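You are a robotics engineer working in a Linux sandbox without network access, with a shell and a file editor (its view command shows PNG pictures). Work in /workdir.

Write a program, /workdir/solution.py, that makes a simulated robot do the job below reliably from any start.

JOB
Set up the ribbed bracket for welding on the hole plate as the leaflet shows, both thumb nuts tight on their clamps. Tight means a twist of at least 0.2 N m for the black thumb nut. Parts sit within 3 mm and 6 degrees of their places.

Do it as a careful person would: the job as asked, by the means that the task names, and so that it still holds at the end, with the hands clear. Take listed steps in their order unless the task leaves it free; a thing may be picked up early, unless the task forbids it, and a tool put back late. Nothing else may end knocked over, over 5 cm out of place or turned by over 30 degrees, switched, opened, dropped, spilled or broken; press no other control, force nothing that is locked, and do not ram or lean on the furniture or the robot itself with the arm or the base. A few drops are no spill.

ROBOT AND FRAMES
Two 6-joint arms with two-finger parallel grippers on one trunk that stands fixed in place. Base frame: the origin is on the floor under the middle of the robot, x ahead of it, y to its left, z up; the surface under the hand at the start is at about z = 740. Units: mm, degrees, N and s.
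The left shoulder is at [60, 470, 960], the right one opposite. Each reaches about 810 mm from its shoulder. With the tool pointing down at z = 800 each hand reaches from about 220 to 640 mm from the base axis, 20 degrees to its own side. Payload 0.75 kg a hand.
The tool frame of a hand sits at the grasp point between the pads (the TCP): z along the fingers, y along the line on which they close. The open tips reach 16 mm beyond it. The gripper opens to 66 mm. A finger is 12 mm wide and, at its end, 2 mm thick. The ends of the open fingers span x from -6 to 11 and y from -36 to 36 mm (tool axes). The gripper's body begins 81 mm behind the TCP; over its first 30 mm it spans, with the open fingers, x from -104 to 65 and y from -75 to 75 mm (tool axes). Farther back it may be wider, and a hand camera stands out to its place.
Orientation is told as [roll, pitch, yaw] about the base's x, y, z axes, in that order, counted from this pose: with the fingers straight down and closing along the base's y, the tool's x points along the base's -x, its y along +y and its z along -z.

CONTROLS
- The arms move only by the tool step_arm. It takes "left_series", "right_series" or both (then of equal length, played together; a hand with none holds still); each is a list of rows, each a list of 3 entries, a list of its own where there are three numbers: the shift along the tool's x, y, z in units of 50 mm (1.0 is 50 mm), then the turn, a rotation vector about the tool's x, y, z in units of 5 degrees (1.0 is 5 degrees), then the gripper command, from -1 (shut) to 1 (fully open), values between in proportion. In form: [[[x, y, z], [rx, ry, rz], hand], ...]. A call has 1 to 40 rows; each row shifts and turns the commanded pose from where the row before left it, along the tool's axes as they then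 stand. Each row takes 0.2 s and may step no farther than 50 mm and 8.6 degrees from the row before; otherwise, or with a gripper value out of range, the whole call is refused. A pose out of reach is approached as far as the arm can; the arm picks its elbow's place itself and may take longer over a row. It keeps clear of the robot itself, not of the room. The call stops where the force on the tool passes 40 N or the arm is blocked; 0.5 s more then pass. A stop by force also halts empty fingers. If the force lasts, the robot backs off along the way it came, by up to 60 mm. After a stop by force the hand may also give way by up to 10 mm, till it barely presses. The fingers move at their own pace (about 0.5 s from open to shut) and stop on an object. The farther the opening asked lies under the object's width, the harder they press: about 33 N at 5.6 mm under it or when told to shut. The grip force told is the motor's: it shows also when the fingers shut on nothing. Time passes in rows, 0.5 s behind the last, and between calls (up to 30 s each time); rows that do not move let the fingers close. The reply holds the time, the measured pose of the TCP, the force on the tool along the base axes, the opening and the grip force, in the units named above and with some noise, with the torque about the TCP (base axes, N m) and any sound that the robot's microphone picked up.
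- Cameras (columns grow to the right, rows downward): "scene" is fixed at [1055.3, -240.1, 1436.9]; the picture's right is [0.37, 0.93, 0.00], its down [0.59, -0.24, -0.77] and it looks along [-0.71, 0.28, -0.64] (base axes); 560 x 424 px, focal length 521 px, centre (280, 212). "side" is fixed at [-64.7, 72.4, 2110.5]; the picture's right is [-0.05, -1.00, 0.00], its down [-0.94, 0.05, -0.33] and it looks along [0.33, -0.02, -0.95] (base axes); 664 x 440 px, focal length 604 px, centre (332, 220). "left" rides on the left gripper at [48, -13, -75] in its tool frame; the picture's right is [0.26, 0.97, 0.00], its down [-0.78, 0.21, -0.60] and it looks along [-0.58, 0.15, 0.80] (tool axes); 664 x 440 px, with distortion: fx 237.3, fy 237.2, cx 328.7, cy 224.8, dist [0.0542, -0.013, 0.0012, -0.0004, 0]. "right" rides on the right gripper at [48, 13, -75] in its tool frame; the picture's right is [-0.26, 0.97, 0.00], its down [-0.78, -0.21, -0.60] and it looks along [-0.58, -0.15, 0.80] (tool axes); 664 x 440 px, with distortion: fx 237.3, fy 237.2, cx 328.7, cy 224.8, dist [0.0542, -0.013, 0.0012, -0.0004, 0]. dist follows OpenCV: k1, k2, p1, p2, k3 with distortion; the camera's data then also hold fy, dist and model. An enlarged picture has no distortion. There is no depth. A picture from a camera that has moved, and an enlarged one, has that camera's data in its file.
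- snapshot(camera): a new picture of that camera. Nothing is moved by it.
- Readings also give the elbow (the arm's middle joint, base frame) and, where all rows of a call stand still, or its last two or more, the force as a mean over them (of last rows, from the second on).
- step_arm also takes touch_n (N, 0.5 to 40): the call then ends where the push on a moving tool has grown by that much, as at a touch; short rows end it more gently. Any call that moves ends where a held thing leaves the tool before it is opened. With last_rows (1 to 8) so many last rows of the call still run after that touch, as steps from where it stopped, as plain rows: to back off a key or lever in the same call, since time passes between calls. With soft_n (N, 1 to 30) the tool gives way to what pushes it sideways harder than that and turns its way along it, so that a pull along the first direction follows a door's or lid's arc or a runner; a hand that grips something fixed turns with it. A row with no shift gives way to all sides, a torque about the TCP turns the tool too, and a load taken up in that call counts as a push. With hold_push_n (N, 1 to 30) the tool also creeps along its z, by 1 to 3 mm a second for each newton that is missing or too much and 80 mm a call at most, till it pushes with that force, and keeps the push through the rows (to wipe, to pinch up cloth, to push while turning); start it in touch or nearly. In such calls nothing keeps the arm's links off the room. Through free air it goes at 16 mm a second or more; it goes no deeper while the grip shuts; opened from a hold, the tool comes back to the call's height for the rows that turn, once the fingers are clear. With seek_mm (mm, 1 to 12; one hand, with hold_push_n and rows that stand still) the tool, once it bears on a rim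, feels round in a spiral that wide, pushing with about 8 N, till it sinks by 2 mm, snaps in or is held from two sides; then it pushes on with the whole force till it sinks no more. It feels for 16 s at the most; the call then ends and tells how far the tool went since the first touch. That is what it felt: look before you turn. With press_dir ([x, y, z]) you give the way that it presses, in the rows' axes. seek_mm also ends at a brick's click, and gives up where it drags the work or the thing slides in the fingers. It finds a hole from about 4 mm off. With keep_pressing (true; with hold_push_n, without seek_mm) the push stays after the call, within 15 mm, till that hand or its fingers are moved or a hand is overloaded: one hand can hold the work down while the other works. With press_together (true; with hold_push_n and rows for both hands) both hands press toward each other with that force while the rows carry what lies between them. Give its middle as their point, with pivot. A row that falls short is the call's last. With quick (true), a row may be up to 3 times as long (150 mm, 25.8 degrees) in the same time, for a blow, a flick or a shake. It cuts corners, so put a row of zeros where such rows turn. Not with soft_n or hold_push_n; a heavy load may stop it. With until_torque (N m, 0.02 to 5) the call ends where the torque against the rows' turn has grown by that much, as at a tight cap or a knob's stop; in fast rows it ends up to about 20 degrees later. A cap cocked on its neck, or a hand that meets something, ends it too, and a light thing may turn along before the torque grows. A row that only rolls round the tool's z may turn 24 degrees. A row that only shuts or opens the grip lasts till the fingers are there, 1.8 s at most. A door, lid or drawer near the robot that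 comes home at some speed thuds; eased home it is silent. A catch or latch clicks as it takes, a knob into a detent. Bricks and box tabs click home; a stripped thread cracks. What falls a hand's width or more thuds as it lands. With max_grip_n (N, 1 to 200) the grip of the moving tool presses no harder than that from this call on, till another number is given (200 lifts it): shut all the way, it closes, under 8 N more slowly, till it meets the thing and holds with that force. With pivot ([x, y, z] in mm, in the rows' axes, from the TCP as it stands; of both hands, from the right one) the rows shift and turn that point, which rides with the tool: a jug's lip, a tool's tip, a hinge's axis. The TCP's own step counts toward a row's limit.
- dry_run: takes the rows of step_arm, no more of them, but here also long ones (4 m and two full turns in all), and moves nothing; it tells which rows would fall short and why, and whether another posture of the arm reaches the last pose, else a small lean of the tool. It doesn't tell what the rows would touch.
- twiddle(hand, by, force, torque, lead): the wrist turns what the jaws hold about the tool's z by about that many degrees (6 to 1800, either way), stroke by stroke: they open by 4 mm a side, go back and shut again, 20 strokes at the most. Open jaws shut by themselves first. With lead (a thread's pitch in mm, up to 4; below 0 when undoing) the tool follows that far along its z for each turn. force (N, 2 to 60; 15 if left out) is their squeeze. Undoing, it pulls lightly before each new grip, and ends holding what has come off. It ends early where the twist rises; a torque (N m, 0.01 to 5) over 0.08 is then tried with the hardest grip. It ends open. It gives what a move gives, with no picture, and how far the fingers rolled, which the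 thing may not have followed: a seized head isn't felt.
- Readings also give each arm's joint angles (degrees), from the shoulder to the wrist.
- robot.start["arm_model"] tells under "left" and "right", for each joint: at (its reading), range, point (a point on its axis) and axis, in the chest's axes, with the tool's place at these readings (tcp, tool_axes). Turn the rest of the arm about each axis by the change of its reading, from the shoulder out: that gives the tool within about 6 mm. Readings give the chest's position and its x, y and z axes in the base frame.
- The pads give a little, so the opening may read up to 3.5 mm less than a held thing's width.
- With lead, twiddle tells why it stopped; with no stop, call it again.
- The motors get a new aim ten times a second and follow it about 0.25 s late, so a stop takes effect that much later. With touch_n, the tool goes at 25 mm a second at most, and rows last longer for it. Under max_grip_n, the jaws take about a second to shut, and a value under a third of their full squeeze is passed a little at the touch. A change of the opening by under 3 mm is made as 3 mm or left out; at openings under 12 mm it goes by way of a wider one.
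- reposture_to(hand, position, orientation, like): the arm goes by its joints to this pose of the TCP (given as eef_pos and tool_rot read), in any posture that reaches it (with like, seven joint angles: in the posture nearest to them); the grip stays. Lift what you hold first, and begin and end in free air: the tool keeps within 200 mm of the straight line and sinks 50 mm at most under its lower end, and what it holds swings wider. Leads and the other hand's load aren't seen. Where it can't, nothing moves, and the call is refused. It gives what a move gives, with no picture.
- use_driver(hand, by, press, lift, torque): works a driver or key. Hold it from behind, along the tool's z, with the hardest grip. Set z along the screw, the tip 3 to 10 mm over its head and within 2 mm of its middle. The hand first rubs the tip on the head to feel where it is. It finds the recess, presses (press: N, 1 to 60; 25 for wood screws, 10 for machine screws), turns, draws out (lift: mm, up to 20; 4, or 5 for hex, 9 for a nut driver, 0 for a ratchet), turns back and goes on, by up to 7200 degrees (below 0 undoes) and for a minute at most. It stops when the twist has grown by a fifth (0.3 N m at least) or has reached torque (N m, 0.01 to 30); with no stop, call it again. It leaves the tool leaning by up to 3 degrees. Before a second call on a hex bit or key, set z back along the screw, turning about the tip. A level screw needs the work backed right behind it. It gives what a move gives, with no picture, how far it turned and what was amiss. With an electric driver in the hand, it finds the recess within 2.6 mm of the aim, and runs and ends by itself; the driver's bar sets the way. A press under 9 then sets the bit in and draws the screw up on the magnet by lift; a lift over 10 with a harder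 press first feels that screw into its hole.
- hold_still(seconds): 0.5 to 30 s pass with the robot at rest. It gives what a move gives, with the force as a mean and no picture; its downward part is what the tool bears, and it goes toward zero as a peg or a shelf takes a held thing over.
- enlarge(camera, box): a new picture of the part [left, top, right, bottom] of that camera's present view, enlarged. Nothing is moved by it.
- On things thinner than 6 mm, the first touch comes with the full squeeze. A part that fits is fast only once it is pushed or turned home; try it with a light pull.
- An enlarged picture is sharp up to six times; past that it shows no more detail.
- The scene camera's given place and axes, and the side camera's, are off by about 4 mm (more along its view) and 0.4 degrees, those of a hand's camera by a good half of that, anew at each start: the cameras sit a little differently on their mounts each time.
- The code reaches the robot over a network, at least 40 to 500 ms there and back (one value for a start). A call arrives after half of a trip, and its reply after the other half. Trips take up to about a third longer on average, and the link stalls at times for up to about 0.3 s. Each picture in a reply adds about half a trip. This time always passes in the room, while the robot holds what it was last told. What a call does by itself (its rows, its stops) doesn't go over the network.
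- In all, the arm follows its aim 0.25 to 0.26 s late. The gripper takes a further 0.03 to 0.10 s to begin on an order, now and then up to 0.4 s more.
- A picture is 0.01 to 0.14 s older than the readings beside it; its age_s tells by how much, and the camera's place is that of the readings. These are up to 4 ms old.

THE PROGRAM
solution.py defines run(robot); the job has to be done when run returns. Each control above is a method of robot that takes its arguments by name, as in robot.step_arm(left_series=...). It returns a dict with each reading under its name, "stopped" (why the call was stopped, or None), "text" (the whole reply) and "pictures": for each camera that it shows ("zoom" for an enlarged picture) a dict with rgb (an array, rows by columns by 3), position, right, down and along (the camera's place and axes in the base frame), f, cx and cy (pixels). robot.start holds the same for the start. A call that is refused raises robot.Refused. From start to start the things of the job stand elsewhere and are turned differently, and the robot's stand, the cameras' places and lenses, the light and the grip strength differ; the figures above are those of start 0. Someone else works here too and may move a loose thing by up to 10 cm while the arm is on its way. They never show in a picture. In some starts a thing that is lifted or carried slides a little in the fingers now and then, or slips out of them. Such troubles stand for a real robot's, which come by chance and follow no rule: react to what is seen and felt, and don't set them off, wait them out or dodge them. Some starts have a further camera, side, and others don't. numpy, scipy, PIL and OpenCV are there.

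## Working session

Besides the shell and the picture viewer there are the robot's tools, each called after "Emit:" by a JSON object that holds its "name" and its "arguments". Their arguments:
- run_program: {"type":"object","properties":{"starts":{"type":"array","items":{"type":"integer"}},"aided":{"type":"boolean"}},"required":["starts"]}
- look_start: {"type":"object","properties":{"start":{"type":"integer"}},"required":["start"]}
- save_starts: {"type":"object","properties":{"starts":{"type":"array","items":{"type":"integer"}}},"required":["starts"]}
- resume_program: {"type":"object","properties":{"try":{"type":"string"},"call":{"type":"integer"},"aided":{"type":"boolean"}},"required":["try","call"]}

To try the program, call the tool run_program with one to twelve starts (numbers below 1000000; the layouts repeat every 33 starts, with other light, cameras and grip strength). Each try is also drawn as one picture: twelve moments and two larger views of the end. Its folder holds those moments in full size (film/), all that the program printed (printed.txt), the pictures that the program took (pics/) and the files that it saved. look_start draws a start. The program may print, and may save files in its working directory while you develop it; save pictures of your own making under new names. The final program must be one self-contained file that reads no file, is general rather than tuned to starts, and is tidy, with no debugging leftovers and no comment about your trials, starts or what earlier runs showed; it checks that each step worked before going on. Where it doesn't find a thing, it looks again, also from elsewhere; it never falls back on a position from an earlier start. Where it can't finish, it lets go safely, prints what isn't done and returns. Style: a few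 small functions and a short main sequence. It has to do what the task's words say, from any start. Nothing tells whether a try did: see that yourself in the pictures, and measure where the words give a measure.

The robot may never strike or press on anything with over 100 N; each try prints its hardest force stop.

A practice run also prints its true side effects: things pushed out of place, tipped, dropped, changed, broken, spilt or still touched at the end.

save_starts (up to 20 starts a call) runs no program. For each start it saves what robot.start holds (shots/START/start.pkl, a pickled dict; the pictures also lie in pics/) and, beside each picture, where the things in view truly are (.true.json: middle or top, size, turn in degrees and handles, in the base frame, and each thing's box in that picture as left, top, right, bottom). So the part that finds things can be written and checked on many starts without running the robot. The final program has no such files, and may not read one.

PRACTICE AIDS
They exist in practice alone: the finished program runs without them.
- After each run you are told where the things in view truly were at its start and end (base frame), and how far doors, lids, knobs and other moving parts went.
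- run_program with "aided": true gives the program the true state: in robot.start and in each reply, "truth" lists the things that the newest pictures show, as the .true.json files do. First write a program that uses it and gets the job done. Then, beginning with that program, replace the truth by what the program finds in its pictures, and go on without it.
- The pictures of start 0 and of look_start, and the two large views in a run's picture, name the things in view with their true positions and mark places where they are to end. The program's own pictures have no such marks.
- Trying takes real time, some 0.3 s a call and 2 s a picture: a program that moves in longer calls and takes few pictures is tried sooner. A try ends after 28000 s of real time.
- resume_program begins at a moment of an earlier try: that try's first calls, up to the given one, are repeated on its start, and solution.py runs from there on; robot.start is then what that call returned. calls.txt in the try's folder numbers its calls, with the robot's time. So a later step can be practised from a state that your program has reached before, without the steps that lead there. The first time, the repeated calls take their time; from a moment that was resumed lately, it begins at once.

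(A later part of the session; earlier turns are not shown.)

Emit:
{"name": "run_program", "arguments": {"starts": [31,66,69,70,71,72,73,74,75,76,78,79], "aided": true}}

```text
start 31: the program ran to its end; ended at 1245 s after 646 calls; force stops 0; side effects: none; picture: runs/033_start31/film.png
truly, at the start (base frame, mm): copper backing plate middle [341.0, -210.0, 752.0], turned -85.0 degrees; bracket foot plate middle [425.0, -240.0, 752.0], turned -90.0 degrees; bracket top plate middle [532.0, -178.0, 752.0], turned -101.0 degrees; bracket web middle [420.0, 360.0, 775.0], turned -90.0 degrees; bracket rib middle [498.0, 426.0, 770.0], turned 0.0 degrees; bracket rib middle [498.0, 382.0, 770.0], turned 0.0 degrees; bracket rib middle [498.0, 338.0, 770.0], turned 0.0 degrees; bracket rib middle [498.0, 294.0, 770.0], turned 0.0 degrees; locating pin middle [495.0, 496.0, 766.0], turned 70.0 degrees; weld boss middle [604.0, 255.0, 750.0], turned 10.0 degrees; strap clamp middle [305.0, -58.0, 747.0], turned -37.0 degrees; locating pin middle [442.0, 477.0, 766.0], turned 55.0 degrees; weld boss middle [343.0, 516.0, 750.0], turned -15.0 degrees; strap clamp middle [215.0, 4.0, 747.0], turned -78.0 degrees; black thumb nut middle [550.0, 47.0, 748.0], turned 75.0 degrees; black thumb nut middle [274.0, 26.0, 748.0], turned -137.0 degrees
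truly, at the end (base frame, mm): copper backing plate middle [440.0, 70.0, 767.0], turned -90.0 degrees; bracket foot plate middle [440.0, 70.0, 772.0], turned -90.0 degrees; bracket top plate middle [440.0, 70.0, 827.0], turned -90.0 degrees; bracket web middle [440.0, 70.0, 799.0], turned -90.0 degrees; bracket rib middle [440.0, 117.0, 799.0], turned 180.0 degrees; bracket rib middle [440.0, 86.0, 799.0], turned 180.0 degrees; bracket rib middle [440.0, 54.0, 799.0], turned 180.0 degrees; bracket rib middle [440.0, 22.0, 799.0], turned 180.0 degrees; locating pin middle [440.0, 145.0, 766.0], turned 74.0 degrees; weld boss middle [440.0, 11.0, 834.0], turned -20.0 degrees; strap clamp middle [440.0, -46.0, 775.0], turned -90.0 degrees; locating pin middle [440.0, -5.0, 766.0], turned -101.0 degrees; weld boss middle [440.0, 129.0, 834.0], turned 15.0 degrees; strap clamp middle [440.0, 186.0, 775.0], turned 90.0 degrees; black thumb nut middle [440.0, 195.0, 794.0], turned 35.0 degrees; black thumb nut middle [440.0, -55.0, 794.0], turned 27.0 degrees

start 66: the program ran to its end; ended at 1199 s after 627 calls; force stops 0; side effects: none; picture: runs/033_start66/film.png
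truly, at the start (base frame, mm): copper backing plate middle [325.0, -277.0, 752.0], turned -93.0 degrees; bracket foot plate middle [429.0, -237.0, 752.0], turned -91.0 degrees; bracket top plate middle [527.0, -256.0, 753.0], turned -91.0 degrees; bracket web middle [420.0, 360.0, 775.0], turned -90.0 degrees; bracket rib middle [498.0, 426.0, 770.0], turned 0.0 degrees; bracket rib middle [498.0, 382.0, 770.0], turned 0.0 degrees; bracket rib middle [498.0, 338.0, 770.0], turned 0.0 degrees; bracket rib middle [498.0, 294.0, 770.0], turned 0.0 degrees; locating pin middle [228.0, 166.0, 766.0], turned -54.0 degrees; weld boss middle [338.0, 347.0, 750.0], turned -36.0 degrees; strap clamp middle [233.0, 288.0, 747.0], turned -76.0 degrees; locating pin middle [301.0, 48.0, 766.0], turned 130.0 degrees; weld boss middle [558.0, 49.0, 750.0], turned 126.0 degrees; strap clamp middle [270.0, 5.0, 747.0], turned 172.0 degrees; black thumb nut middle [363.0, 268.0, 748.0], turned -171.0 degrees; black thumb nut middle [298.0, -61.0, 748.0], turned -66.0 degrees
truly, at the end (base frame, mm): copper backing plate middle [440.0, 70.0, 767.0], turned 90.0 degrees; bracket foot plate middle [440.0, 70.0, 772.0], turned -90.0 degrees; bracket top plate middle [440.0, 69.0, 827.0], turned -90.0 degrees; bracket web middle [440.0, 69.0, 799.0], turned 90.0 degrees; bracket rib middle [440.0, 118.0, 799.0], turned -180.0 degrees; bracket rib middle [440.0, 86.0, 799.0], turned -180.0 degrees; bracket rib middle [440.0, 54.0, 799.0], turned 180.0 degrees; bracket rib middle [440.0, 22.0, 799.0], turned -180.0 degrees; locating pin middle [440.0, 145.0, 766.0], turned -56.0 degrees; weld boss middle [440.0, 128.0, 834.0], turned 24.0 degrees; strap clamp middle [440.0, 185.0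, 775.0], turned 90.0 degrees; locating pin middle [440.0, -5.0, 766.0], turned 71.0 degrees; weld boss middle [440.0, 10.0, 834.0], turned 127.0 degrees; strap clamp middle [440.0, -46.0, 775.0], turned -90.0 degrees; black thumb nut middle [440.0, 195.0, 794.0], turned 38.0 degrees; black thumb nut middle [440.0, -55.0, 794.0], turned -81.0 degrees

start 69: the program ran to its end; ended at 1230 s after 654 calls; force stops 0; side effects: none; picture: runs/033_start69/film.png
truly, at the start (base frame, mm): copper backing plate middle [331.0, -320.0, 752.0], turned -96.0 degrees; bracket foot plate middle [484.0, -256.0, 752.0], turned -94.0 degrees; bracket top plate middle [591.0, -234.0, 752.0], turned -96.0 degrees; bracket web middle [470.0, 310.0, 775.0], turned -90.0 degrees; bracket rib middle [548.0, 376.0, 770.0], turned 0.0 degrees; bracket rib middle [548.0, 332.0, 770.0], turned 0.0 degrees; bracket rib middle [548.0, 288.0, 770.0], turned 0.0 degrees; bracket rib middle [548.0, 244.0, 770.0], turned 0.0 degrees; locating pin middle [623.0, 481.0, 766.0], turned 109.0 degrees; weld boss middle [628.0, 187.0, 750.0], turned -90.0 degrees; strap clamp middle [285.0, 173.0, 747.0], turned 71.0 degrees; locating pin middle [262.0, 273.0, 766.0], turned 109.0 degrees; weld boss middle [297.0, -11.0, 750.0], turned 170.0 degrees; strap clamp middle [336.0, -149.0, 747.0], turned 131.0 degrees; black thumb nut middle [611.0, -107.0, 748.0], turned 95.0 degrees; black thumb nut middle [606.0, 110.0, 748.0], turned 99.0 degrees
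truly, at the end (base frame, mm): copper backing plate middle [490.0, 20.0, 767.0], turned 90.0 degrees; bracket foot plate middle [491.0, 20.0, 772.0], turned -90.0 degrees; bracket top plate middle [491.0, 20.0, 827.0], turned -90.0 degrees; bracket web middle [491.0, 20.0, 799.0], turned 90.0 degrees; bracket rib middle [491.0, 68.0, 799.0], turned -180.0 degrees; bracket rib middle [491.0, 36.0, 799.0], turned 0.0 degrees; bracket rib middle [491.0, 4.0, 799.0], turned 0.0 degrees; bracket rib middle [491.0, -28.0, 799.0], turned 0.0 degrees; locating pin middle [490.0, 95.0, 766.0], turned 79.0 degrees; weld boss middle [491.0, 79.0, 834.0], turned -90.0 degrees; strap clamp middle [490.0, 135.0, 775.0], turned 89.0 degrees; locating pin middle [490.0, -55.0, 766.0], turned 6.0 degrees; weld boss middle [491.0, -39.0, 834.0], turned 65.0 degrees; strap clamp middle [490.0, -96.0, 775.0], turned -90.0 degrees; black thumb nut middle [490.0, -105.0, 794.0], turned -40.0 degrees; black thumb nut middle [490.0, 145.0, 794.0], turned -64.0 degrees

start 70: the program ran to its end; ended at 1552 s after 849 calls; force stops 0; side effects: none; picture: runs/033_start70/film.png
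truly, at the start (base frame, mm): copper backing plate middle [431.0, -387.0, 752.0], turned -92.0 degrees; bracket foot plate middle [521.0, -356.0, 752.0], turned -90.0 degrees; bracket top plate middle [615.0, -390.0, 753.0], turned -90.0 degrees; bracket web middle [520.0, 210.0, 775.0], turned -90.0 degrees; bracket rib middle [598.0, 276.0, 770.0], turned 0.0 degrees; bracket rib middle [598.0, 232.0, 770.0], turned 0.0 degrees; bracket rib middle [598.0, 188.0, 770.0], turned 0.0 degrees; bracket rib middle [598.0, 144.0, 770.0], turned 0.0 degrees; locating pin middle [451.0, 175.0, 766.0], turned -54.0 degrees; weld boss middle [430.0, -14.0, 750.0], turned -87.0 degrees; strap clamp middle [354.0, 162.0, 747.0], turned 120.0 degrees; locating pin middle [338.0, 8.0, 766.0], turned 80.0 degrees; weld boss middle [356.0, -188.0, 750.0], turned 178.0 degrees; strap clamp middle [471.0, 112.0, 749.0], turned -121.0 degrees; black thumb nut middle [334.0, -356.0, 748.0], turned 140.0 degrees; black thumb nut middle [415.0, -107.0, 748.0], turned 92.0 degrees
truly, at the end (base frame, mm): copper backing plate middle [540.0, -80.0, 767.0], turned -90.0 degrees; bracket foot plate middle [541.0, -80.0, 772.0], turned -90.0 degrees; bracket top plate middle [541.0, -80.0, 827.0], turned -90.0 degrees; bracket web middle [541.0, -80.0, 799.0], turned -90.0 degrees; bracket rib middle [541.0, -32.0, 799.0], turned 0.0 degrees; bracket rib middle [541.0, -64.0, 799.0], turned 0.0 degrees; bracket rib middle [541.0, -96.0, 799.0], turned 0.0 degrees; bracket rib middle [541.0, -128.0, 799.0], turned -180.0 degrees; locating pin middle [540.0, -5.0, 766.0], turned -115.0 degrees; weld boss middle [541.0, -21.0, 834.0], turned -131.0 degrees; strap clamp middle [540.0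, 36.0, 775.0], turned 89.0 degrees; locating pin middle [540.0, -155.0, 766.0], turned 32.0 degrees; weld boss middle [541.0, -139.0, 834.0], turned 59.0 degrees; strap clamp middle [540.0, -195.0, 775.0], turned -90.0 degrees; black thumb nut middle [540.0, -205.0, 794.0], turned 140.0 degrees; black thumb nut middle [540.0, 45.0, 794.0], turned -19.0 degrees

start 71: the program ran to its end; ended at 1198 s after 640 calls; force stops 1, the hardest at 40 N; side effects: none; picture: runs/033_start71/film.png
truly, at the start (base frame, mm): copper backing plate middle [336.0, -239.0, 752.0], turned -92.0 degrees; bracket foot plate middle [426.0, -238.0, 752.0], turned -85.0 degrees; bracket top plate middle [515.0, -240.0, 753.0], turned -90.0 degrees; bracket web middle [420.0, 360.0, 775.0], turned -90.0 degrees; bracket rib middle [498.0, 426.0, 770.0], turned 0.0 degrees; bracket rib middle [498.0, 382.0, 770.0], turned 0.0 degrees; bracket rib middle [498.0, 338.0, 770.0], turned 0.0 degrees; bracket rib middle [498.0, 294.0, 770.0], turned 0.0 degrees; locating pin middle [633.0, 345.0, 766.0], turned -119.0 degrees; weld boss middle [598.0, 131.0, 750.0], turned -139.0 degrees; strap clamp middle [268.0, -120.0, 747.0], turned 115.0 degrees; locating pin middle [502.0, 515.0, 766.0], turned 36.0 degrees; weld boss middle [527.0, 250.0, 750.0], turned 20.0 degrees; strap clamp middle [323.0, 165.0, 751.0], turned -117.0 degrees; black thumb nut middle [559.0, 59.0, 748.0], turned -84.0 degrees; black thumb nut middle [583.0, -155.0, 748.0], turned -37.0 degrees
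truly, at the end (base frame, mm): copper backing plate middle [440.0, 70.0, 767.0], turned 90.0 degrees; bracket foot plate middle [440.0, 70.0, 772.0], turned -90.0 degrees; bracket top plate middle [440.0, 70.0, 827.0], turned -90.0 degrees; bracket web middle [440.0, 70.0, 799.0], turned 90.0 degrees; bracket rib middle [440.0, 118.0, 799.0], turned 180.0 degrees; bracket rib middle [440.0, 86.0, 799.0], turned -180.0 degrees; bracket rib middle [440.0, 54.0, 799.0], turned -180.0 degrees; bracket rib middle [440.0, 22.0, 799.0], turned 180.0 degrees; locating pin middle [440.0, -5.0, 766.0], turned -169.0 degrees; weld boss middle [440.0, 11.0, 834.0], turned -169.0 degrees; strap clamp middle [440.0, -45.0, 775.0], turned -89.0 degrees; locating pin middle [440.0, 145.0, 766.0], turned 34.0 degrees; weld boss middle [440.0, 129.0, 834.0], turned 110.0 degrees; strap clamp middle [440.0, 186.0, 775.0], turned 90.0 degrees; black thumb nut middle [440.0, 195.0, 794.0], turned -126.0 degrees; black thumb nut middle [440.0, -55.0, 794.0], turned -140.0 degrees

start 72: the program ran to its end; ended at 1199 s after 622 calls; force stops 1, the hardest at 40 N; side effects: none; picture: runs/033_start72/film.png
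truly, at the start (base frame, mm): copper backing plate middle [335.0, -240.0, 752.0], turned -90.0 degrees; bracket foot plate middle [438.0, -237.0, 752.0], turned -93.0 degrees; bracket top plate middle [564.0, -224.0, 753.0], turned -93.0 degrees; bracket web middle [420.0, 360.0, 775.0], turned -90.0 degrees; bracket rib middle [498.0, 426.0, 770.0], turned 0.0 degrees; bracket rib middle [498.0, 382.0, 770.0], turned 0.0 degrees; bracket rib middle [498.0, 338.0, 770.0], turned 0.0 degrees; bracket rib middle [498.0, 294.0, 770.0], turned 0.0 degrees; locating pin middle [588.0, 461.0, 766.0], turned 149.0 degrees; weld boss middle [233.0, 31.0, 750.0], turned -136.0 degrees; strap clamp middle [227.0, 276.0, 747.0], turned -99.0 degrees; locating pin middle [391.0, 232.0, 766.0], turned -151.0 degrees; weld boss middle [560.0, -41.0, 750.0], turned 52.0 degrees; strap clamp middle [247.0, -142.0, 747.0], turned 159.0 degrees; black thumb nut middle [311.0, -17.0, 748.0], turned 33.0 degrees; black thumb nut middle [317.0, -74.0, 748.0], turned -155.0 degrees
truly, at the end (base frame, mm): copper backing plate middle [440.0, 70.0, 767.0], turned 90.0 degrees; bracket foot plate middle [440.0, 69.0, 772.0], turned -90.0 degrees; bracket top plate middle [440.0, 70.0, 827.0], turned -90.0 degrees; bracket web middle [440.0, 70.0, 799.0], turned 90.0 degrees; bracket rib middle [440.0, 118.0, 799.0], turned -180.0 degrees; bracket rib middle [440.0, 86.0, 799.0], turned -180.0 degrees; bracket rib middle [440.0, 53.0, 799.0], turned -180.0 degrees; bracket rib middle [440.0, 21.0, 799.0], turned -180.0 degrees; locating pin middle [440.0, 145.0, 766.0], turned 146.0 degrees; weld boss middle [440.0, 129.0, 834.0], turned 108.0 degrees; strap clamp middle [440.0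, 185.0, 775.0], turned 90.0 degrees; locating pin middle [440.0, -5.0, 766.0], turned -56.0 degrees; weld boss middle [440.0, 11.0, 834.0], turned 51.0 degrees; strap clamp middle [440.0, -46.0, 775.0], turned -90.0 degrees; black thumb nut middle [440.0, 195.0, 794.0], turned -117.0 degrees; black thumb nut middle [440.0, -55.0, 794.0], turned 102.0 degrees

start 73: the program ran to its end; ended at 1235 s after 596 calls; force stops 0; side effects: none; picture: runs/033_start73/film.png
truly, at the start (base frame, mm): copper backing plate middle [335.0, -240.0, 752.0], turned -90.0 degrees; bracket foot plate middle [423.0, -211.0, 752.0], turned -87.0 degrees; bracket top plate middle [546.0, -219.0, 753.0], turned -85.0 degrees; bracket web middle [420.0, 360.0, 775.0], turned -90.0 degrees; bracket rib middle [498.0, 426.0, 770.0], turned 0.0 degrees; bracket rib middle [498.0, 382.0, 770.0], turned 0.0 degrees; bracket rib middle [498.0, 338.0, 770.0], turned 0.0 degrees; bracket rib middle [498.0, 294.0, 770.0], turned 0.0 degrees; locating pin middle [520.0, 203.0, 766.0], turned -7.0 degrees; weld boss middle [664.0, 305.0, 750.0], turned 49.0 degrees; strap clamp middle [256.0, 265.0, 751.0], turned 134.0 degrees; locating pin middle [349.0, 241.0, 766.0], turned -149.0 degrees; weld boss middle [335.0, 428.0, 750.0], turned -37.0 degrees; strap clamp middle [308.0, 1.0, 747.0], turned 166.0 degrees; black thumb nut middle [228.0, -55.0, 748.0], turned 79.0 degrees; black thumb nut middle [329.0, -54.0, 748.0], turned -127.0 degrees
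truly, at the end (base frame, mm): copper backing plate middle [440.0, 70.0, 767.0], turned 90.0 degrees; bracket foot plate middle [440.0, 70.0, 772.0], turned -90.0 degrees; bracket top plate middle [440.0, 69.0, 827.0], turned -90.0 degrees; bracket web middle [440.0, 70.0, 799.0], turned -90.0 degrees; bracket rib middle [440.0, 118.0, 799.0], turned -180.0 degrees; bracket rib middle [440.0, 86.0, 799.0], turned 180.0 degrees; bracket rib middle [440.0, 54.0, 799.0], turned 180.0 degrees; bracket rib middle [440.0, 22.0, 799.0], turned 180.0 degrees; locating pin middle [440.0, -5.0, 766.0], turned 11.0 degrees; weld boss middle [440.0, 10.0, 834.0], turned 19.0 degrees; strap clamp middle [440.0, 186.0, 775.0], turned 90.0 degrees; locating pin middle [440.0, 145.0, 766.0], turned -146.0 degrees; weld boss middle [440.0, 128.0, 834.0], turned 54.0 degrees; strap clamp middle [440.0, -46.0, 775.0], turned -89.0 degrees; black thumb nut middle [440.0, -55.0, 794.0], turned -174.0 degrees; black thumb nut middle [440.0, 195.0, 794.0], turned 83.0 degrees

start 74: the program ran to its end; ended at 2934 s after 1265 calls; force stops 0; side effects: none; picture: runs/033_start74/film.png
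truly, at the start (base frame, mm): copper backing plate middle [403.0, -237.0, 752.0], turned -90.0 degrees; bracket foot plate middle [513.0, -241.0, 752.0], turned -92.0 degrees; bracket top plate middle [626.0, -258.0, 753.0], turned -86.0 degrees; bracket web middle [520.0, 360.0, 775.0], turned -90.0 degrees; bracket rib middle [598.0, 426.0, 770.0], turned 0.0 degrees; bracket rib middle [598.0, 382.0, 770.0], turned 0.0 degrees; bracket rib middle [598.0, 338.0, 770.0], turned 0.0 degrees; bracket rib middle [598.0, 294.0, 770.0], turned 0.0 degrees; locating pin middle [452.0, 354.0, 766.0], turned 115.0 degrees; weld boss middle [544.0, 236.0, 750.0], turned 39.0 degrees; strap clamp middle [453.0, 282.0, 747.0], turned -54.0 degrees; locating pin middle [724.0, 462.0, 766.0], turned -120.0 degrees; weld boss middle [601.0, 263.0, 755.0], turned 170.0 degrees; strap clamp middle [346.0, 39.0, 747.0], turned 110.0 degrees; black thumb nut middle [431.0, -41.0, 748.0], turned 52.0 degrees; black thumb nut middle [348.0, 171.0, 748.0], turned 149.0 degrees
truly, at the end (base frame, mm): copper backing plate middle [540.0, 70.0, 767.0], turned 90.0 degrees; bracket foot plate middle [540.0, 70.0, 772.0], turned -90.0 degrees; bracket top plate middle [540.0, 70.0, 827.0], turned -90.0 degrees; bracket web middle [540.0, 70.0, 799.0], turned 90.0 degrees; bracket rib middle [540.0, 118.0, 799.0], turned 0.0 degrees; bracket rib middle [540.0, 86.0, 799.0], turned 0.0 degrees; bracket rib middle [540.0, 54.0, 799.0], turned 0.0 degrees; bracket rib middle [540.0, 22.0, 799.0], turned 0.0 degrees; locating pin middle [540.0, -5.0, 766.0], turned 169.0 degrees; weld boss middle [565.0, 235.0, 751.0], turned 90.0 degrees; strap clamp middle [540.0, 185.0, 775.0],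 turned 90.0 degrees; locating pin middle [540.0, 145.0, 766.0], turned -124.0 degrees; weld boss middle [540.0, 11.0, 834.0], turned -160.0 degrees; strap clamp middle [540.0, -46.0, 775.0], turned -90.0 degrees; black thumb nut middle [540.0, -55.0, 794.0], turned -136.0 degrees; black thumb nut middle [540.0, 195.0, 794.0], turned -74.0 degrees
SKIPPED a weld boss could not be fitted: a weld boss is not to be found

start 75: the program ran to its end; ended at 1306 s after 640 calls; force stops 0; side effects: none; picture: runs/033_start75/film.png
truly, at the start (base frame, mm): copper backing plate middle [293.0, -209.0, 752.0], turned -93.0 degrees; bracket foot plate middle [428.0, -243.0, 752.0], turned -93.0 degrees; bracket top plate middle [515.0, -240.0, 753.0], turned -90.0 degrees; bracket web middle [420.0, 360.0, 775.0], turned -90.0 degrees; bracket rib middle [498.0, 426.0, 770.0], turned 0.0 degrees; bracket rib middle [498.0, 382.0, 770.0], turned 0.0 degrees; bracket rib middle [498.0, 338.0, 770.0], turned 0.0 degrees; bracket rib middle [498.0, 294.0, 770.0], turned 0.0 degrees; locating pin middle [586.0, 113.0, 766.0], turned 171.0 degrees; weld boss middle [600.0, 342.0, 750.0], turned 72.0 degrees; strap clamp middle [565.0, 5.0, 747.0], turned 36.0 degrees; locating pin middle [239.0, 335.0, 766.0], turned 94.0 degrees; weld boss middle [623.0, 397.0, 750.0], turned 61.0 degrees; strap clamp middle [339.0, 315.0, 751.0], turned 50.0 degrees; black thumb nut middle [300.0, 20.0, 748.0], turned 98.0 degrees; black thumb nut middle [265.0, -53.0, 748.0], turned -97.0 degrees
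truly, at the end (base frame, mm): copper backing plate middle [440.0, 70.0, 767.0], turned 90.0 degrees; bracket foot plate middle [440.0, 70.0, 772.0], turned -90.0 degrees; bracket top plate middle [440.0, 70.0, 827.0], turned -90.0 degrees; bracket web middle [440.0, 70.0, 799.0], turned 90.0 degrees; bracket rib middle [441.0, 118.0, 799.0], turned -180.0 degrees; bracket rib middle [441.0, 86.0, 799.0], turned -180.0 degrees; bracket rib middle [441.0, 54.0, 799.0], turned 180.0 degrees; bracket rib middle [440.0, 22.0, 799.0], turned 180.0 degrees; locating pin middle [440.0, -5.0, 766.0], turned 155.0 degrees; weld boss middle [441.0, 10.0, 834.0], turned 26.0 degrees; strap clamp middle [440.0, -45.0, 775.0], turned -90.0 degrees; locating pin middle [440.0, 145.0, 766.0], turned 168.0 degrees; weld boss middle [441.0, 129.0, 834.0], turned 123.0 degrees; strap clamp middle [440.0, 186.0, 775.0], turned 90.0 degrees; black thumb nut middle [440.0, 195.0, 794.0], turned -51.0 degrees; black thumb nut middle [440.0, -55.0, 794.0], turned 16.0 degrees

start 76: the program ran to its end; ended at 2687 s after 1396 calls; force stops 1, the hardest at 64 N; side effects: none; picture: runs/033_start76/film.png
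truly, at the start (base frame, mm): copper backing plate middle [385.0, -290.0, 752.0], turned -90.0 degrees; bracket foot plate middle [464.0, -291.0, 752.0], turned -91.0 degrees; bracket top plate middle [563.0, -231.0, 752.0], turned -91.0 degrees; bracket web middle [470.0, 310.0, 775.0], turned -90.0 degrees; bracket rib middle [548.0, 376.0, 770.0], turned 0.0 degrees; bracket rib middle [548.0, 332.0, 770.0], turned 0.0 degrees; bracket rib middle [548.0, 288.0, 770.0], turned 0.0 degrees; bracket rib middle [548.0, 244.0, 770.0], turned 0.0 degrees; locating pin middle [338.0, 0.0, 766.0], turned -172.0 degrees; weld boss middle [684.0, 294.0, 750.0], turned 129.0 degrees; strap clamp middle [284.0, 134.0, 747.0], turned 76.0 degrees; locating pin middle [304.0, 390.0, 766.0], turned 1.0 degrees; weld boss middle [402.0, 208.0, 751.0], turned -87.0 degrees; strap clamp middle [274.0, 219.0, 747.0], turned -152.0 degrees; black thumb nut middle [305.0, -98.0, 748.0], turned -73.0 degrees; black thumb nut middle [374.0, -44.0, 748.0], turned -26.0 degrees
truly, at the end (base frame, mm): copper backing plate middle [490.0, 20.0, 767.0], turned -90.0 degrees; bracket foot plate middle [490.0, 20.0, 772.0], turned -90.0 degrees; bracket top plate middle [491.0, 20.0, 795.0], turned -90.0 degrees; bracket web middle [519.0, 20.0, 776.0], turned -90.0 degrees; bracket rib middle [406.0, 88.0, 759.0], turned -168.0 degrees; bracket rib middle [400.0, 24.0, 759.0], turned -24.0 degrees; bracket rib middle [445.0, -22.0, 774.0], turned -25.0 degrees; bracket rib middle [453.0, -53.0, 775.0], turned -25.0 degrees; locating pin middle [490.0, -55.0, 766.0], turned -169.0 degrees; weld boss middle [684.0, 294.0, 750.0], turned 129.0 degrees; strap clamp middle [490.0,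 -95.0, 775.0], turned -90.0 degrees; locating pin middle [490.0, 95.0, 766.0], turned 124.0 degrees; weld boss middle [402.0, 208.0, 751.0], turned -87.0 degrees; strap clamp middle [490.0, 136.0, 775.0], turned 90.0 degrees; black thumb nut middle [490.0, -105.0, 794.0], turned 64.0 degrees; black thumb nut middle [490.0, 145.0, 794.0], turned -141.0 degrees
Stopped, as a top plate could not be fitted: a top plate is not to be found. Not fitted: top plate, weld boss, weld boss

start 78: the program ran to its end; ended at 1270 s after 663 calls; force stops 0; side effects: none; picture: runs/033_start78/film.png
truly, at the start (base frame, mm): copper backing plate middle [374.0, -287.0, 752.0], turned -87.0 degrees; bracket foot plate middle [484.0, -322.0, 752.0], turned -95.0 degrees; bracket top plate middle [577.0, -219.0, 751.0], turned -95.0 degrees; bracket web middle [470.0, 310.0, 775.0], turned -90.0 degrees; bracket rib middle [548.0, 376.0, 770.0], turned 0.0 degrees; bracket rib middle [548.0, 332.0, 770.0], turned 0.0 degrees; bracket rib middle [548.0, 288.0, 770.0], turned 0.0 degrees; bracket rib middle [548.0, 244.0, 770.0], turned 0.0 degrees; locating pin middle [305.0, 412.0, 766.0], turned 138.0 degrees; weld boss middle [297.0, 179.0, 750.0], turned -21.0 degrees; strap clamp middle [336.0, -115.0, 747.0], turned 14.0 degrees; locating pin middle [380.0, 327.0, 766.0], turned -8.0 degrees; weld boss middle [605.0, 123.0, 750.0], turned 120.0 degrees; strap clamp middle [351.0, -40.0, 747.0], turned 33.0 degrees; black thumb nut middle [407.0, 205.0, 748.0], turned -169.0 degrees; black thumb nut middle [295.0, -293.0, 748.0], turned 23.0 degrees
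truly, at the end (base frame, mm): copper backing plate middle [490.0, 20.0, 767.0], turned -90.0 degrees; bracket foot plate middle [490.0, 20.0, 772.0], turned 90.0 degrees; bracket top plate middle [490.0, 20.0, 827.0], turned -91.0 degrees; bracket web middle [490.0, 20.0, 799.0], turned -90.0 degrees; bracket rib middle [491.0, 68.0, 799.0], turned 180.0 degrees; bracket rib middle [490.0, 36.0, 799.0], turned 0.0 degrees; bracket rib middle [490.0, 4.0, 799.0], turned 0.0 degrees; bracket rib middle [490.0, -28.0, 799.0], turned 0.0 degrees; locating pin middle [490.0, 95.0, 766.0], turned -31.0 degrees; weld boss middle [491.0, 79.0, 834.0], turned 99.0 degrees; strap clamp middle [490.0, -95.0, 775.0], turned -90.0 degrees; locating pin middle [490.0, -55.0, 766.0], turned -101.0 degrees; weld boss middle [489.0, -39.0, 834.0], turned 134.0 degrees; strap clamp middle [490.0, 135.0, 775.0], turned 90.0 degrees; black thumb nut middle [490.0, 145.0, 794.0], turned -3.0 degrees; black thumb nut middle [490.0, -105.0, 794.0], turned 22.0 degrees

start 79: the program ran to its end; ended at 1601 s after 730 calls; force stops 12, the hardest at 40 N; side effects: none; picture: runs/033_start79/film.png
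truly, at the start (base frame, mm): copper backing plate middle [358.0, -239.0, 752.0], turned -92.0 degrees; bracket foot plate middle [466.0, -274.0, 752.0], turned -87.0 degrees; bracket top plate middle [611.0, -183.0, 752.0], turned -86.0 degrees; bracket web middle [470.0, 360.0, 775.0], turned -90.0 degrees; bracket rib middle [548.0, 426.0, 770.0], turned 0.0 degrees; bracket rib middle [548.0, 382.0, 770.0], turned 0.0 degrees; bracket rib middle [548.0, 338.0, 770.0], turned 0.0 degrees; bracket rib middle [548.0, 294.0, 770.0], turned 0.0 degrees; locating pin middle [412.0, 388.0, 766.0], turned -98.0 degrees; weld boss middle [411.0, 239.0, 750.0], turned -130.0 degrees; strap clamp middle [356.0, 26.0, 747.0], turned -127.0 degrees; locating pin middle [355.0, 519.0, 766.0], turned -23.0 degrees; weld boss middle [290.0, 162.0, 750.0], turned 42.0 degrees; strap clamp middle [387.0, 457.0, 747.0], turned -153.0 degrees; black thumb nut middle [656.0, 64.0, 748.0], turned -121.0 degrees; black thumb nut middle [345.0, 152.0, 748.0], turned -22.0 degrees
truly, at the end (base frame, mm): copper backing plate middle [490.0, 70.0, 767.0], turned 90.0 degrees; bracket foot plate middle [490.0, 70.0, 772.0], turned 90.0 degrees; bracket top plate middle [490.0, 70.0, 827.0], turned -90.0 degrees; bracket web middle [490.0, 70.0, 799.0], turned 90.0 degrees; bracket rib middle [490.0, 118.0, 799.0], turned -180.0 degrees; bracket rib middle [490.0, 86.0, 799.0], turned -180.0 degrees; bracket rib middle [490.0, 54.0, 799.0], turned 0.0 degrees; bracket rib middle [490.0, 22.0, 799.0], turned 0.0 degrees; locating pin middle [490.0, -5.0, 766.0], turned 124.0 degrees; weld boss middle [491.0, 128.0, 834.0], turned -100.0 degrees; strap clamp middle [490.0, -45.0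, 775.0], turned -89.0 degrees; locating pin middle [490.0, 145.0, 766.0], turned -171.0 degrees; weld boss middle [490.0, 10.0, 834.0], turned -33.0 degrees; strap clamp middle [490.0, 185.0, 775.0], turned 90.0 degrees; black thumb nut middle [490.0, -55.0, 794.0], turned 178.0 degrees; black thumb nut middle [490.0, 195.0, 794.0], turned -172.0 degrees
```

```bash
cd /workdir; for s in 31 66 69 70 71 72 73 74 75 76 78 79; do echo "== $s"; grep -E "MISHAP|GAVE|SKIP|CAUGHT|Trace|Error|tow |DROPPING|STOPPED" runs/033_start$s/log.txt | cut -c1-220 | head -40; done
```

```text
== 31
[512 t1010 cpu126] STOPPED step_arm stopped in row 7 (left hand): the held thing left the tool; the commanded pose is now the measured one
[512 t1010 cpu126] MISHAP the rib slipped out of the fingers <[58, 356, 5] y0.0 t0> <[74, 312, 5] y1.0 t0> <[0, -16, 34] y180.0 t0> <[0, -48, 34] y180.0 t0>
== 66
== 69
== 70
[89 t201 cpu93] STOPPED step_arm stopped in row 7 (right hand): the held thing left the tool; the commanded pose is now the measured one
[89 t201 cpu93] MISHAP the locating pin slipped out of the fingers <[-89, 255, 1] y-54.0 t0> <[-203, 90, 1] y74.0 t0>
[591 t1096 cpu151] MISHAP the rib is not where it was seen <[58, 356, 5] y0.0 t0> <[58, 312, 5] y0.0 t0> <[58, 268, 5] y0.0 t0> <[-174, 72, -23] y0.0 t90>
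[815 t1492 cpu187] STOPPED step_arm stopped in row 7 (right hand): the held thing left the tool; the commanded pose is now the measured one
[815 t1492 cpu187] MISHAP the weld boss slipped out of the fingers <[-111, 66, -14] y-87.0 t44> <[1, -59, 69] y59.0 t0>
== 71
[167 t325 cpu103] STOPPED step_arm stopped in row 3 (right hand): the force on the tool passed its limit at 40 N (the readings are from after the stop); the commanded pose is now the measured one
== 72
[133 t282 cpu98] STOPPED step_arm stopped in row 2 (right hand): the force on the tool passed its limit at 40 N (the readings are from after the stop); the commanded pose is now the measured one
== 73
== 74
[247 t546 cpu183] CAUGHT the foot plate does not go in
[624 t1377 cpu211] STOPPED step_arm stopped in row 6 (left hand): the held thing left the tool; the commanded pose is now the measured one
[624 t1377 cpu211] MISHAP the web slipped out of the fingers <[-19, 291, 10] y-90.0 t3>
[840 t1786 cpu242] STOPPED step_arm stopped in row 6 (left hand): the held thing left the tool; the commanded pose is now the measured one
[840 t1786 cpu242] MISHAP the weld boss slipped out of the fingers <[25, 165, -14] y90.0 t90> <[61, 193, -10] y170.0 t0>
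[852 t1810 cpu244] MISHAP no hand can take the weld boss <[25, 165, -14] y90.0 t90> <[61, 193, -10] y170.0 t0>
[954 t2059 cpu331] MISHAP the weld boss is not where it was seen <[25, 165, -14] y90.0 t90> <[0, -59, 69] y-160.0 t0>
[1013 t2201 cpu414] MISHAP a weld boss is not to be found <[25, 165, -14] y90.0 t90> <[0, -59, 69] y-160.0 t0>
[1022 t2252 cpu417] MISHAP no hand can take the weld boss <[25, 165, -14] y90.0 t90> <[0, -59, 69] y-160.0 t0>
[1095 t2458 cpu501] MISHAP a weld boss is not to be found <[25, 165, -14] y90.0 t90> <[0, -59, 69] y-160.0 t0>
[1103 t2481 cpu503] MISHAP no hand can take the weld boss <[25, 165, -14] y90.0 t90> <[0, -59, 69] y-160.0 t0>
[1178 t2691 cpu600] MISHAP a weld boss is not to be found <[25, 165, -14] y90.0 t90> <[0, -59, 69] y-160.0 t0>
[1189 t2719 cpu603] MISHAP no hand can take the weld boss <[25, 165, -14] y90.0 t90> <[0, -59, 69] y-160.0 t0>
[1262 t2919 cpu689] MISHAP a weld boss is not to be found <[25, 165, -14] y90.0 t90> <[0, -59, 69] y-160.0 t0>
[1262 t2919 cpu689] SKIPPED a weld boss could not be fitted: a weld boss is not to be found
== 75
[238 t473 cpu122] MISHAP the fingers missed the thumb nut <[-140, -50, -17] y98.0 t0> <[-218, -68, -17] y-95.0 t0>
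== 76
[560 t1068 cpu207] CAUGHT the left arm cannot reach there
[565 t1073 cpu207] MISHAP the rib does not sit in its place <[58, 356, 5] y0.0 t0> <[58, 312, 5] y0.0 t0> <[58, 268, 5] y0.0 t0> <[2, -50, 37] y0.0 t7>
[664 t1229 cpu214] MISHAP the rib does not sit in its place <[58, 356, 5] y0.0 t0> <[-5, 15, 37] y0.0 t7> <[-7, -14, 37] y0.0 t7> <[-7, -49, 37] y0.0 t7>
[668 t1238 cpu215] MISHAP the rib is not where it was seen <[58, 356, 5] y0.0 t0> <[-5, 15, 37] y0.0 t7> <[-7, -14, 37] y0.0 t7> <[-7, -49, 37] y0.0 t7>
[681 t1292 cpu254] MISHAP the rib is not where it was seen <[58, 356, 5] y0.0 t0> <[-5, 15, 37] y0.0 t7> <[-7, -14, 37] y0.0 t7> <[-7, -49, 37] y0.0 t7>
[694 t1346 cpu295] MISHAP the rib is not where it was seen <[58, 356, 5] y0.0 t0> <[-5, 15, 37] y0.0 t7> <[-7, -14, 37] y0.0 t7> <[-7, -49, 37] y0.0 t7>
[718 t1418 cpu338] STOPPED step_arm stopped in row 5 (left hand): the force on the tool passed its limit at 64 N (the readings are from after the stop); the commanded pose is now the measured one
[718 t1418 cpu338] MISHAP the left arm was stopped in row 5 (left hand): the force on the tool passed its limit at 64 N (the readings are from after the stop); the commanded pose is now the measured one <[58, 356, 5] y0.
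[732 t1440 cpu340] MISHAP the fingers missed the rib <[58, 356, 5] y0.0 t0> <[-1, 15, 37] y-1.0 t7> <[-7, -14, 37] y0.0 t7> <[-7, -49, 37] y0.0 t7>
[846 t1608 cpu357] MISHAP the rib does not sit in its place <[58, 356, 5] y0.0 t0> <[-1, 18, 37] y-1.0 t172> <[-7, -14, 37] y1.0 t7> <[-7, -49, 37] y0.0 t7>
[1047 t1873 cpu374] CAUGHT the top plate does not go in
[1051 t1878 cpu374] MISHAP the top plate is not to be seen in its place <[-104, 14, -1] y-64.0 t14>
[1086 t1936 cpu379] MISHAP the top plate does not sit in its place <[-1, -3, 30] y-91.0 t0>
[1094 t1952 cpu380] MISHAP the top plate is not where it was seen <[-1, -3, 30] y-91.0 t0>
[1160 t2118 cpu433] MISHAP a top plate is not to be found <[-1, -3, 30] y-91.0 t0>
[1231 t2298 cpu498] MISHAP a top plate is not to be found <[-1, -3, 30] y-91.0 t0>
[1295 t2456 cpu550] MISHAP a top plate is not to be found <[-1, -3, 30] y-91.0 t0>
[1325 t2506 cpu561] MISHAP the top plate is not to be seen in its place <[1, 0, 30] y-90.0 t0>
[1393 t2679 cpu621] MISHAP a top plate is not to be found <[1, 0, 30] y-90.0 t0>
[1393 t2679 cpu621] GAVE UP a top plate could not be fitted: a top plate is not to be found
== 78
[502 t1006 cpu133] STOPPED step_arm stopped in row 6 (left hand): the held thing left the tool; the commanded pose is now the measured one
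[502 t1006 cpu133] MISHAP the rib slipped out of the fingers <[58, 356, 5] y0.0 t0> <[58, 312, 5] y0.0 t0> <[54, 270, 5] y0.0 t7> <[0, -48, 34] y0.0 t0>
== 79
[226 t524 cpu115] STOPPED step_arm stopped in row 6 (left hand): the held thing left the tool; the commanded pose is now the measured one
[226 t524 cpu115] MISHAP the thumb nut slipped out of the fingers <[120, -47, -17] y-61.0 t0> <[-145, 82, -17] y-22.0 t0>
[640 t1441 cpu152] STOPPED step_arm stopped in row 3 (right hand): the force on the tool passed its limit at 40 N (the readings are from after the stop); the commanded pose is now the measured one
[643 t1446 cpu152] STOPPED step_arm stopped in row 5 (right hand): the force on the tool passed its limit at 40 N (the readings are from after the stop); the commanded pose is now the measured one
[644 t1448 cpu152] STOPPED step_arm stopped in row 5 (right hand): the force on the tool passed its limit at 40 N (the readings are from after the stop); the commanded pose is now the measured one
[646 t1452 cpu152] STOPPED step_arm stopped in row 7 (right hand): the force on the tool passed its limit at 40 N (the readings are from after the stop); the commanded pose is now the measured one
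[646 t1452 cpu152] MISHAP the right arm was stopped in row 7 (right hand): the force on the tool passed its limit at 40 N (the readings are from after the stop); the commanded pose is now the measured one <[94, -159, 69]
[652 t1462 cpu152] STOPPED step_arm stopped in row 2 (right hand): the force on the tool passed its limit at 40 N (the readings are from after the stop); the commanded pose is now the measured one
[653 t1464 cpu152] STOPPED step_arm stopped in row 7 (right hand): the force on the tool passed its limit at 40 N (the readings are from after the stop); the commanded pose is now the measured one
[655 t1468 cpu152] STOPPED step_arm stopped in row 6 (right hand): the force on the tool passed its limit at 40 N (the readings are from after the stop); the commanded pose is now the measured one
[657 t1474 cpu152] STOPPED step_arm stopped in row 11 (right hand): the force on the tool passed its limit at 40 N (the readings are from after the stop); the commanded pose is now the measured one
[657 t1474 cpu152] MISHAP the right arm was stopped in row 11 (right hand): the force on the tool passed its limit at 40 N (the readings are from after the stop); the commanded pose is now the measured one <[14, -6, 125]
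[662 t1482 cpu155] STOPPED step_arm stopped in row 3 (right hand): the force on the tool passed its limit at 40 N (the readings are from after the stop); the commanded pose is now the measured one
[663 t1484 cpu155] STOPPED step_arm stopped in row 5 (right hand): the force on the tool passed its limit at 40 N (the readings are from after the stop); the commanded pose is now the measured one
[664 t1486 cpu155] STOPPED step_arm stopped in row 6 (right hand): the force on the tool passed its limit at 40 N (the readings are from after the stop); the commanded pose is now the measured one
[665 t1488 cpu155] STOPPED step_arm stopped in row 6 (right hand): the force on the tool passed its limit at 40 N (the readings are from after the stop); the commanded pose is now the measured one
```

```bash
cd /workdir; cat src/z_debug.py; cat lg.sh
```

```text
# ================================================================ development only
import os, pickle, time, traceback
cv2.setNumThreads(1)
LOG, TRACE, DEV = [], [], dict(n=0, robot=None, draw=True)


def say(*a):
    r = DEV["robot"]
    text = " ".join(np.array2string(np.asarray(x), precision=2, suppress_small=True, max_line_width=200).replace("\n", "") if isinstance(x, np.ndarray)
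                    else f"{x:.2f}" if isinstance(x, float) else str(x) for x in a)
    with open("log.txt", "a") as f:
        f.write(f"[{r.calls if r else 0} t{r.t if r else 0:.0f} cpu{time.process_time():.0f}] {text}\n")


def overlay(view, bodies, others=()):
    im = view.rgb[:, :, ::-1].copy()
    im[view.clear == 0] = im[view.clear == 0] * 0.75 + np.array([40, 0, 0])
    state = RANDOM.bit_generator.state
    pts, px, n = visible_edges(view, bodies, others, 900)
    RANDOM.bit_generator.state = state
    if len(px):
        o, s = view.nearest_edges(px, n, 2.0)
        for p, oo, ss in zip(px, o, s):
            cv2.circle(im, tuple((p * 16).astype(int)), 9, (0, 255, 0) if ss > .3 and abs(oo) < .8 else (255, 0, 255), -1, cv2.LINE_AA, 4)
    return im


def note(what, *a):
    if len(a) > 2 and isinstance(a[1], Fit):
        name, found, view, bodies, *others = a
        DEV["n"] += 1
        say(what, name, f"#{DEV['n']} score {found.score:.2f} n{found.count}", found.spread @ found.step)
        if DEV["draw"]:
            im = overlay(view, [(s, found.motion @ p) for s, p in bodies], others[0] if others else ())
            cv2.putText(im, f"{DEV['n']} {what} {name} {found.score:.2f}", (5, 18), 0, .6, (0, 255, 255), 2)
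            os.makedirs("ov", exist_ok=True)
            cv2.imwrite(f"ov/{DEV['n']:03d}.jpg", im, [cv2.IMWRITE_JPEG_QUALITY, 88])
    else:
        say(what, *a)


def trace(arm, before, path, free):
    TRACE.append(dict(arm=arm.name, before=before, path=path, free=free, q=arm.q, load=arm.load, trim=arm.trim.copy(),
                      force=arm.force, t=DEV["robot"].t))


def truth(kind):
    r = DEV["robot"]
    key = kind.name.split()[0 if "plate" in kind.name else -1]
    return " ".join(f"<{np.subtract(t['centre'], r.origin).round().astype(int).tolist()} y{t.get('yaw')} t{t.get('tilt')}>" for t in r.truth or [] if key in t["name"])


import ctypes, fcntl
LIBC, real_guesses = ctypes.CDLL("libc.so.6"), guesses


def guesses(*a):
    while not DEV.get("lock") and DEV["robot"]:
        for k in range(3):
            f = open(f"/tmp/slot{k}", "w")
            try:
                fcntl.flock(f, fcntl.LOCK_EX | fcntl.LOCK_NB)
                DEV["lock"] = f
                break
            except OSError:
                f.close()
        else:
            LIBC.malloc_trim(0)
            import select
            select.select([], [], [], 1.0)
    return real_guesses(*a)


MOST_FAILURES = 7
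real_prepare, real_install, RealCell = prepare, install, Cell


def Cell(robot):
    return restore(robot) if resuming(robot) else RealCell(robot)


def install(cell, kind, place):
    if not any(part.kind is kind and part.place is not None and np.allclose(part.place, place) for part in cell.parts):
        checkpoint(cell, kind.name)
        try:
            real_install(cell, kind, place)
        except Mishap as mishap:
            if kind not in (NUT, RIB, BOSS, CLAMP) or not DEV.get("go on", True):
                raise
            say("SKIPPED", mishap)
            print("SKIPPED", mishap)
            recover(cell, True)
            for part in cell.parts:
                part.failures = 0
                if part.kind is kind and part.place is None and part.pose is not None and engaged(part, place):
                    part.place = place
        if resuming(cell.robot):
            raise Mishap("the resumed step is over")


real_screw = screw


def screw(cell, arm, place, degrees):
    real_screw(cell, arm, place, degrees)
    if resuming(cell.robot):
        raise EOFError("resumed step over")


def prepare(cell):
    if not resuming(cell.robot):
        real_prepare(cell)


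class Recorder:
    """Passes calls on and keeps the replies, so that a try can be replayed without the robot."""

    def __init__(self, robot, calls=0):
        self.inner, self.start, self.Refused, self.calls, self.t, self.truth = robot, robot.start, robot.Refused, calls, 0, None
        self.file, self.origin = open("replies.pkl", "wb"), np.zeros(3)
        self.keep("start", {}, robot.start)

    def keep(self, name, args, reply):
        slim = dict(reply)
        slim["pictures"] = {k: dict(p, rgb=cv2.imencode(".png", p["rgb"], [cv2.IMWRITE_PNG_COMPRESSION, 1])[1]) for k, p in reply.get("pictures", {}).items()}
        pickle.dump((name, args, slim), self.file)
        self.file.flush()
        self.t = reply.get("t", self.t)
        self.truth = reply.get("truth") or self.truth
        for t in self.truth or []:
            if "web" in t["name"] and not self.origin.any():
                self.origin = np.r_[np.add(t["centre"][:2], (20, -290)), 765]

    def __getattr__(self, name):
        def call(**args):
            if DEV.get("lock"):
                DEV.pop("lock").close()
            LIBC.malloc_trim(0)
            reply = getattr(self.inner, name)(**args)
            self.calls += 1
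            self.keep(name, args, reply)
            if reply.get("stopped"):
                say("STOPPED", name, reply["stopped"])
            for line in reply.get("text", "").splitlines():
                if "sound" in line or "heard" in line or "out of reach" in line:
                    say("SOUND", line)
            return reply
        return call


def develop(body):
    def run(robot):
        DEV["robot"] = robot = Recorder(robot)
        try:
            body(robot)
        except Exception:
            say(traceback.format_exc())
            print(traceback.format_exc()[-600:])
        pickle.dump(TRACE, open("trace.pkl", "wb"))
        say("end")
    return run


ARM_STATE = "base command hold first_hold errors covariance trim opening load checked_at in_step mount told_mount".split()


def checkpoint(cell, label):
    r = DEV["robot"]
    kinds = {k.name: k for k, _ in LEAFLET}
    state = dict(t=r.t, pos=cell.arms[0].reading[:3, 3] + cell.arms[1].reading[:3, 3], lenses=cell.robot.start["pictures"],
                 arms=[dict({k: getattr(a, k) for k in ARM_STATE}, part=a.part and cell.parts.index(a.part),
                            grasp=a.grasp and dict(a.grasp.__dict__)) for a in cell.arms],
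                 parts=[(p.pose, p.place, p.failures, p.tight) for p in cell.parts], label=label, last=[p.last_pose for p in cell.parts], origin=r.origin)
    state["lenses"] = {k: dict(p, rgb=np.zeros(p["rgb"].shape[:2] + (0,))) for k, p in state["lenses"].items()}
    pickle.dump(state, open(f"state_{r.t:.1f}.pkl", "wb"))
    say("CHECKPOINT", label, "call", r.calls)
    pickle.dump(TRACE, open("trace.pkl", "wb"))


def resuming(robot):
    return robot.start["t"] > 1


def restore(robot):
    import glob
    where = np.add(robot.start["left_eef_pos"], robot.start["right_eef_pos"])
    files = [f for f in glob.glob("/workdir/runs/*/state_*.pkl") if abs(float(f.split("state_")[1][:-4]) - robot.start["t"]) < 3]
    states = [pickle.load(open(f, "rb")) for f in sorted(files, key=lambda f: -os.path.getmtime(f))]
    state = min(states, key=lambda s: round(norm(s["pos"] - where), 1))
    say("RESUMED", state["label"], state["t"], robot.start["t"], norm(state["pos"] - where))
    robot.start = dict(robot.start, pictures=state["lenses"])
    cell = RealCell(robot)
    for p, (p.pose, p.place, p.failures, p.tight) in zip(cell.parts, state["parts"]):
        pass
    for arm, s in zip(cell.arms, state["arms"]):
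        arm.__dict__.update(s)
        arm.part = None if s["part"] is None else cell.parts[s["part"]]
        if s["grasp"]:
            arm.grasp = copy.copy(PIN.grasps[0])
            arm.grasp.__dict__.update(s["grasp"])
    for p, last in zip(cell.parts, state.get("last", [])):
        p.last_pose = last
    DEV["state"], robot.origin = state, state["origin"]
    return cell
#!/bin/bash
# lg.sh RUN_START FROM TO [exclude-regex]: log lines between two call numbers
awk -v a=$2 -v b=$3 '{n=substr($1,2)+0; if (n>=a && n<=b) print}' /workdir/runs/${1/_/_start}/log.txt | grep -Ev "${4:-option}" | sed -E 's/ cpu[0-9]+//; s/ +/ /g; s/\[ /[/g; s/np.float64//g; s/array//g; s/stopped in (row [0-9]+).*limit at 40 N.*/\1 40N/' | cut -c1-${W:-170}
```

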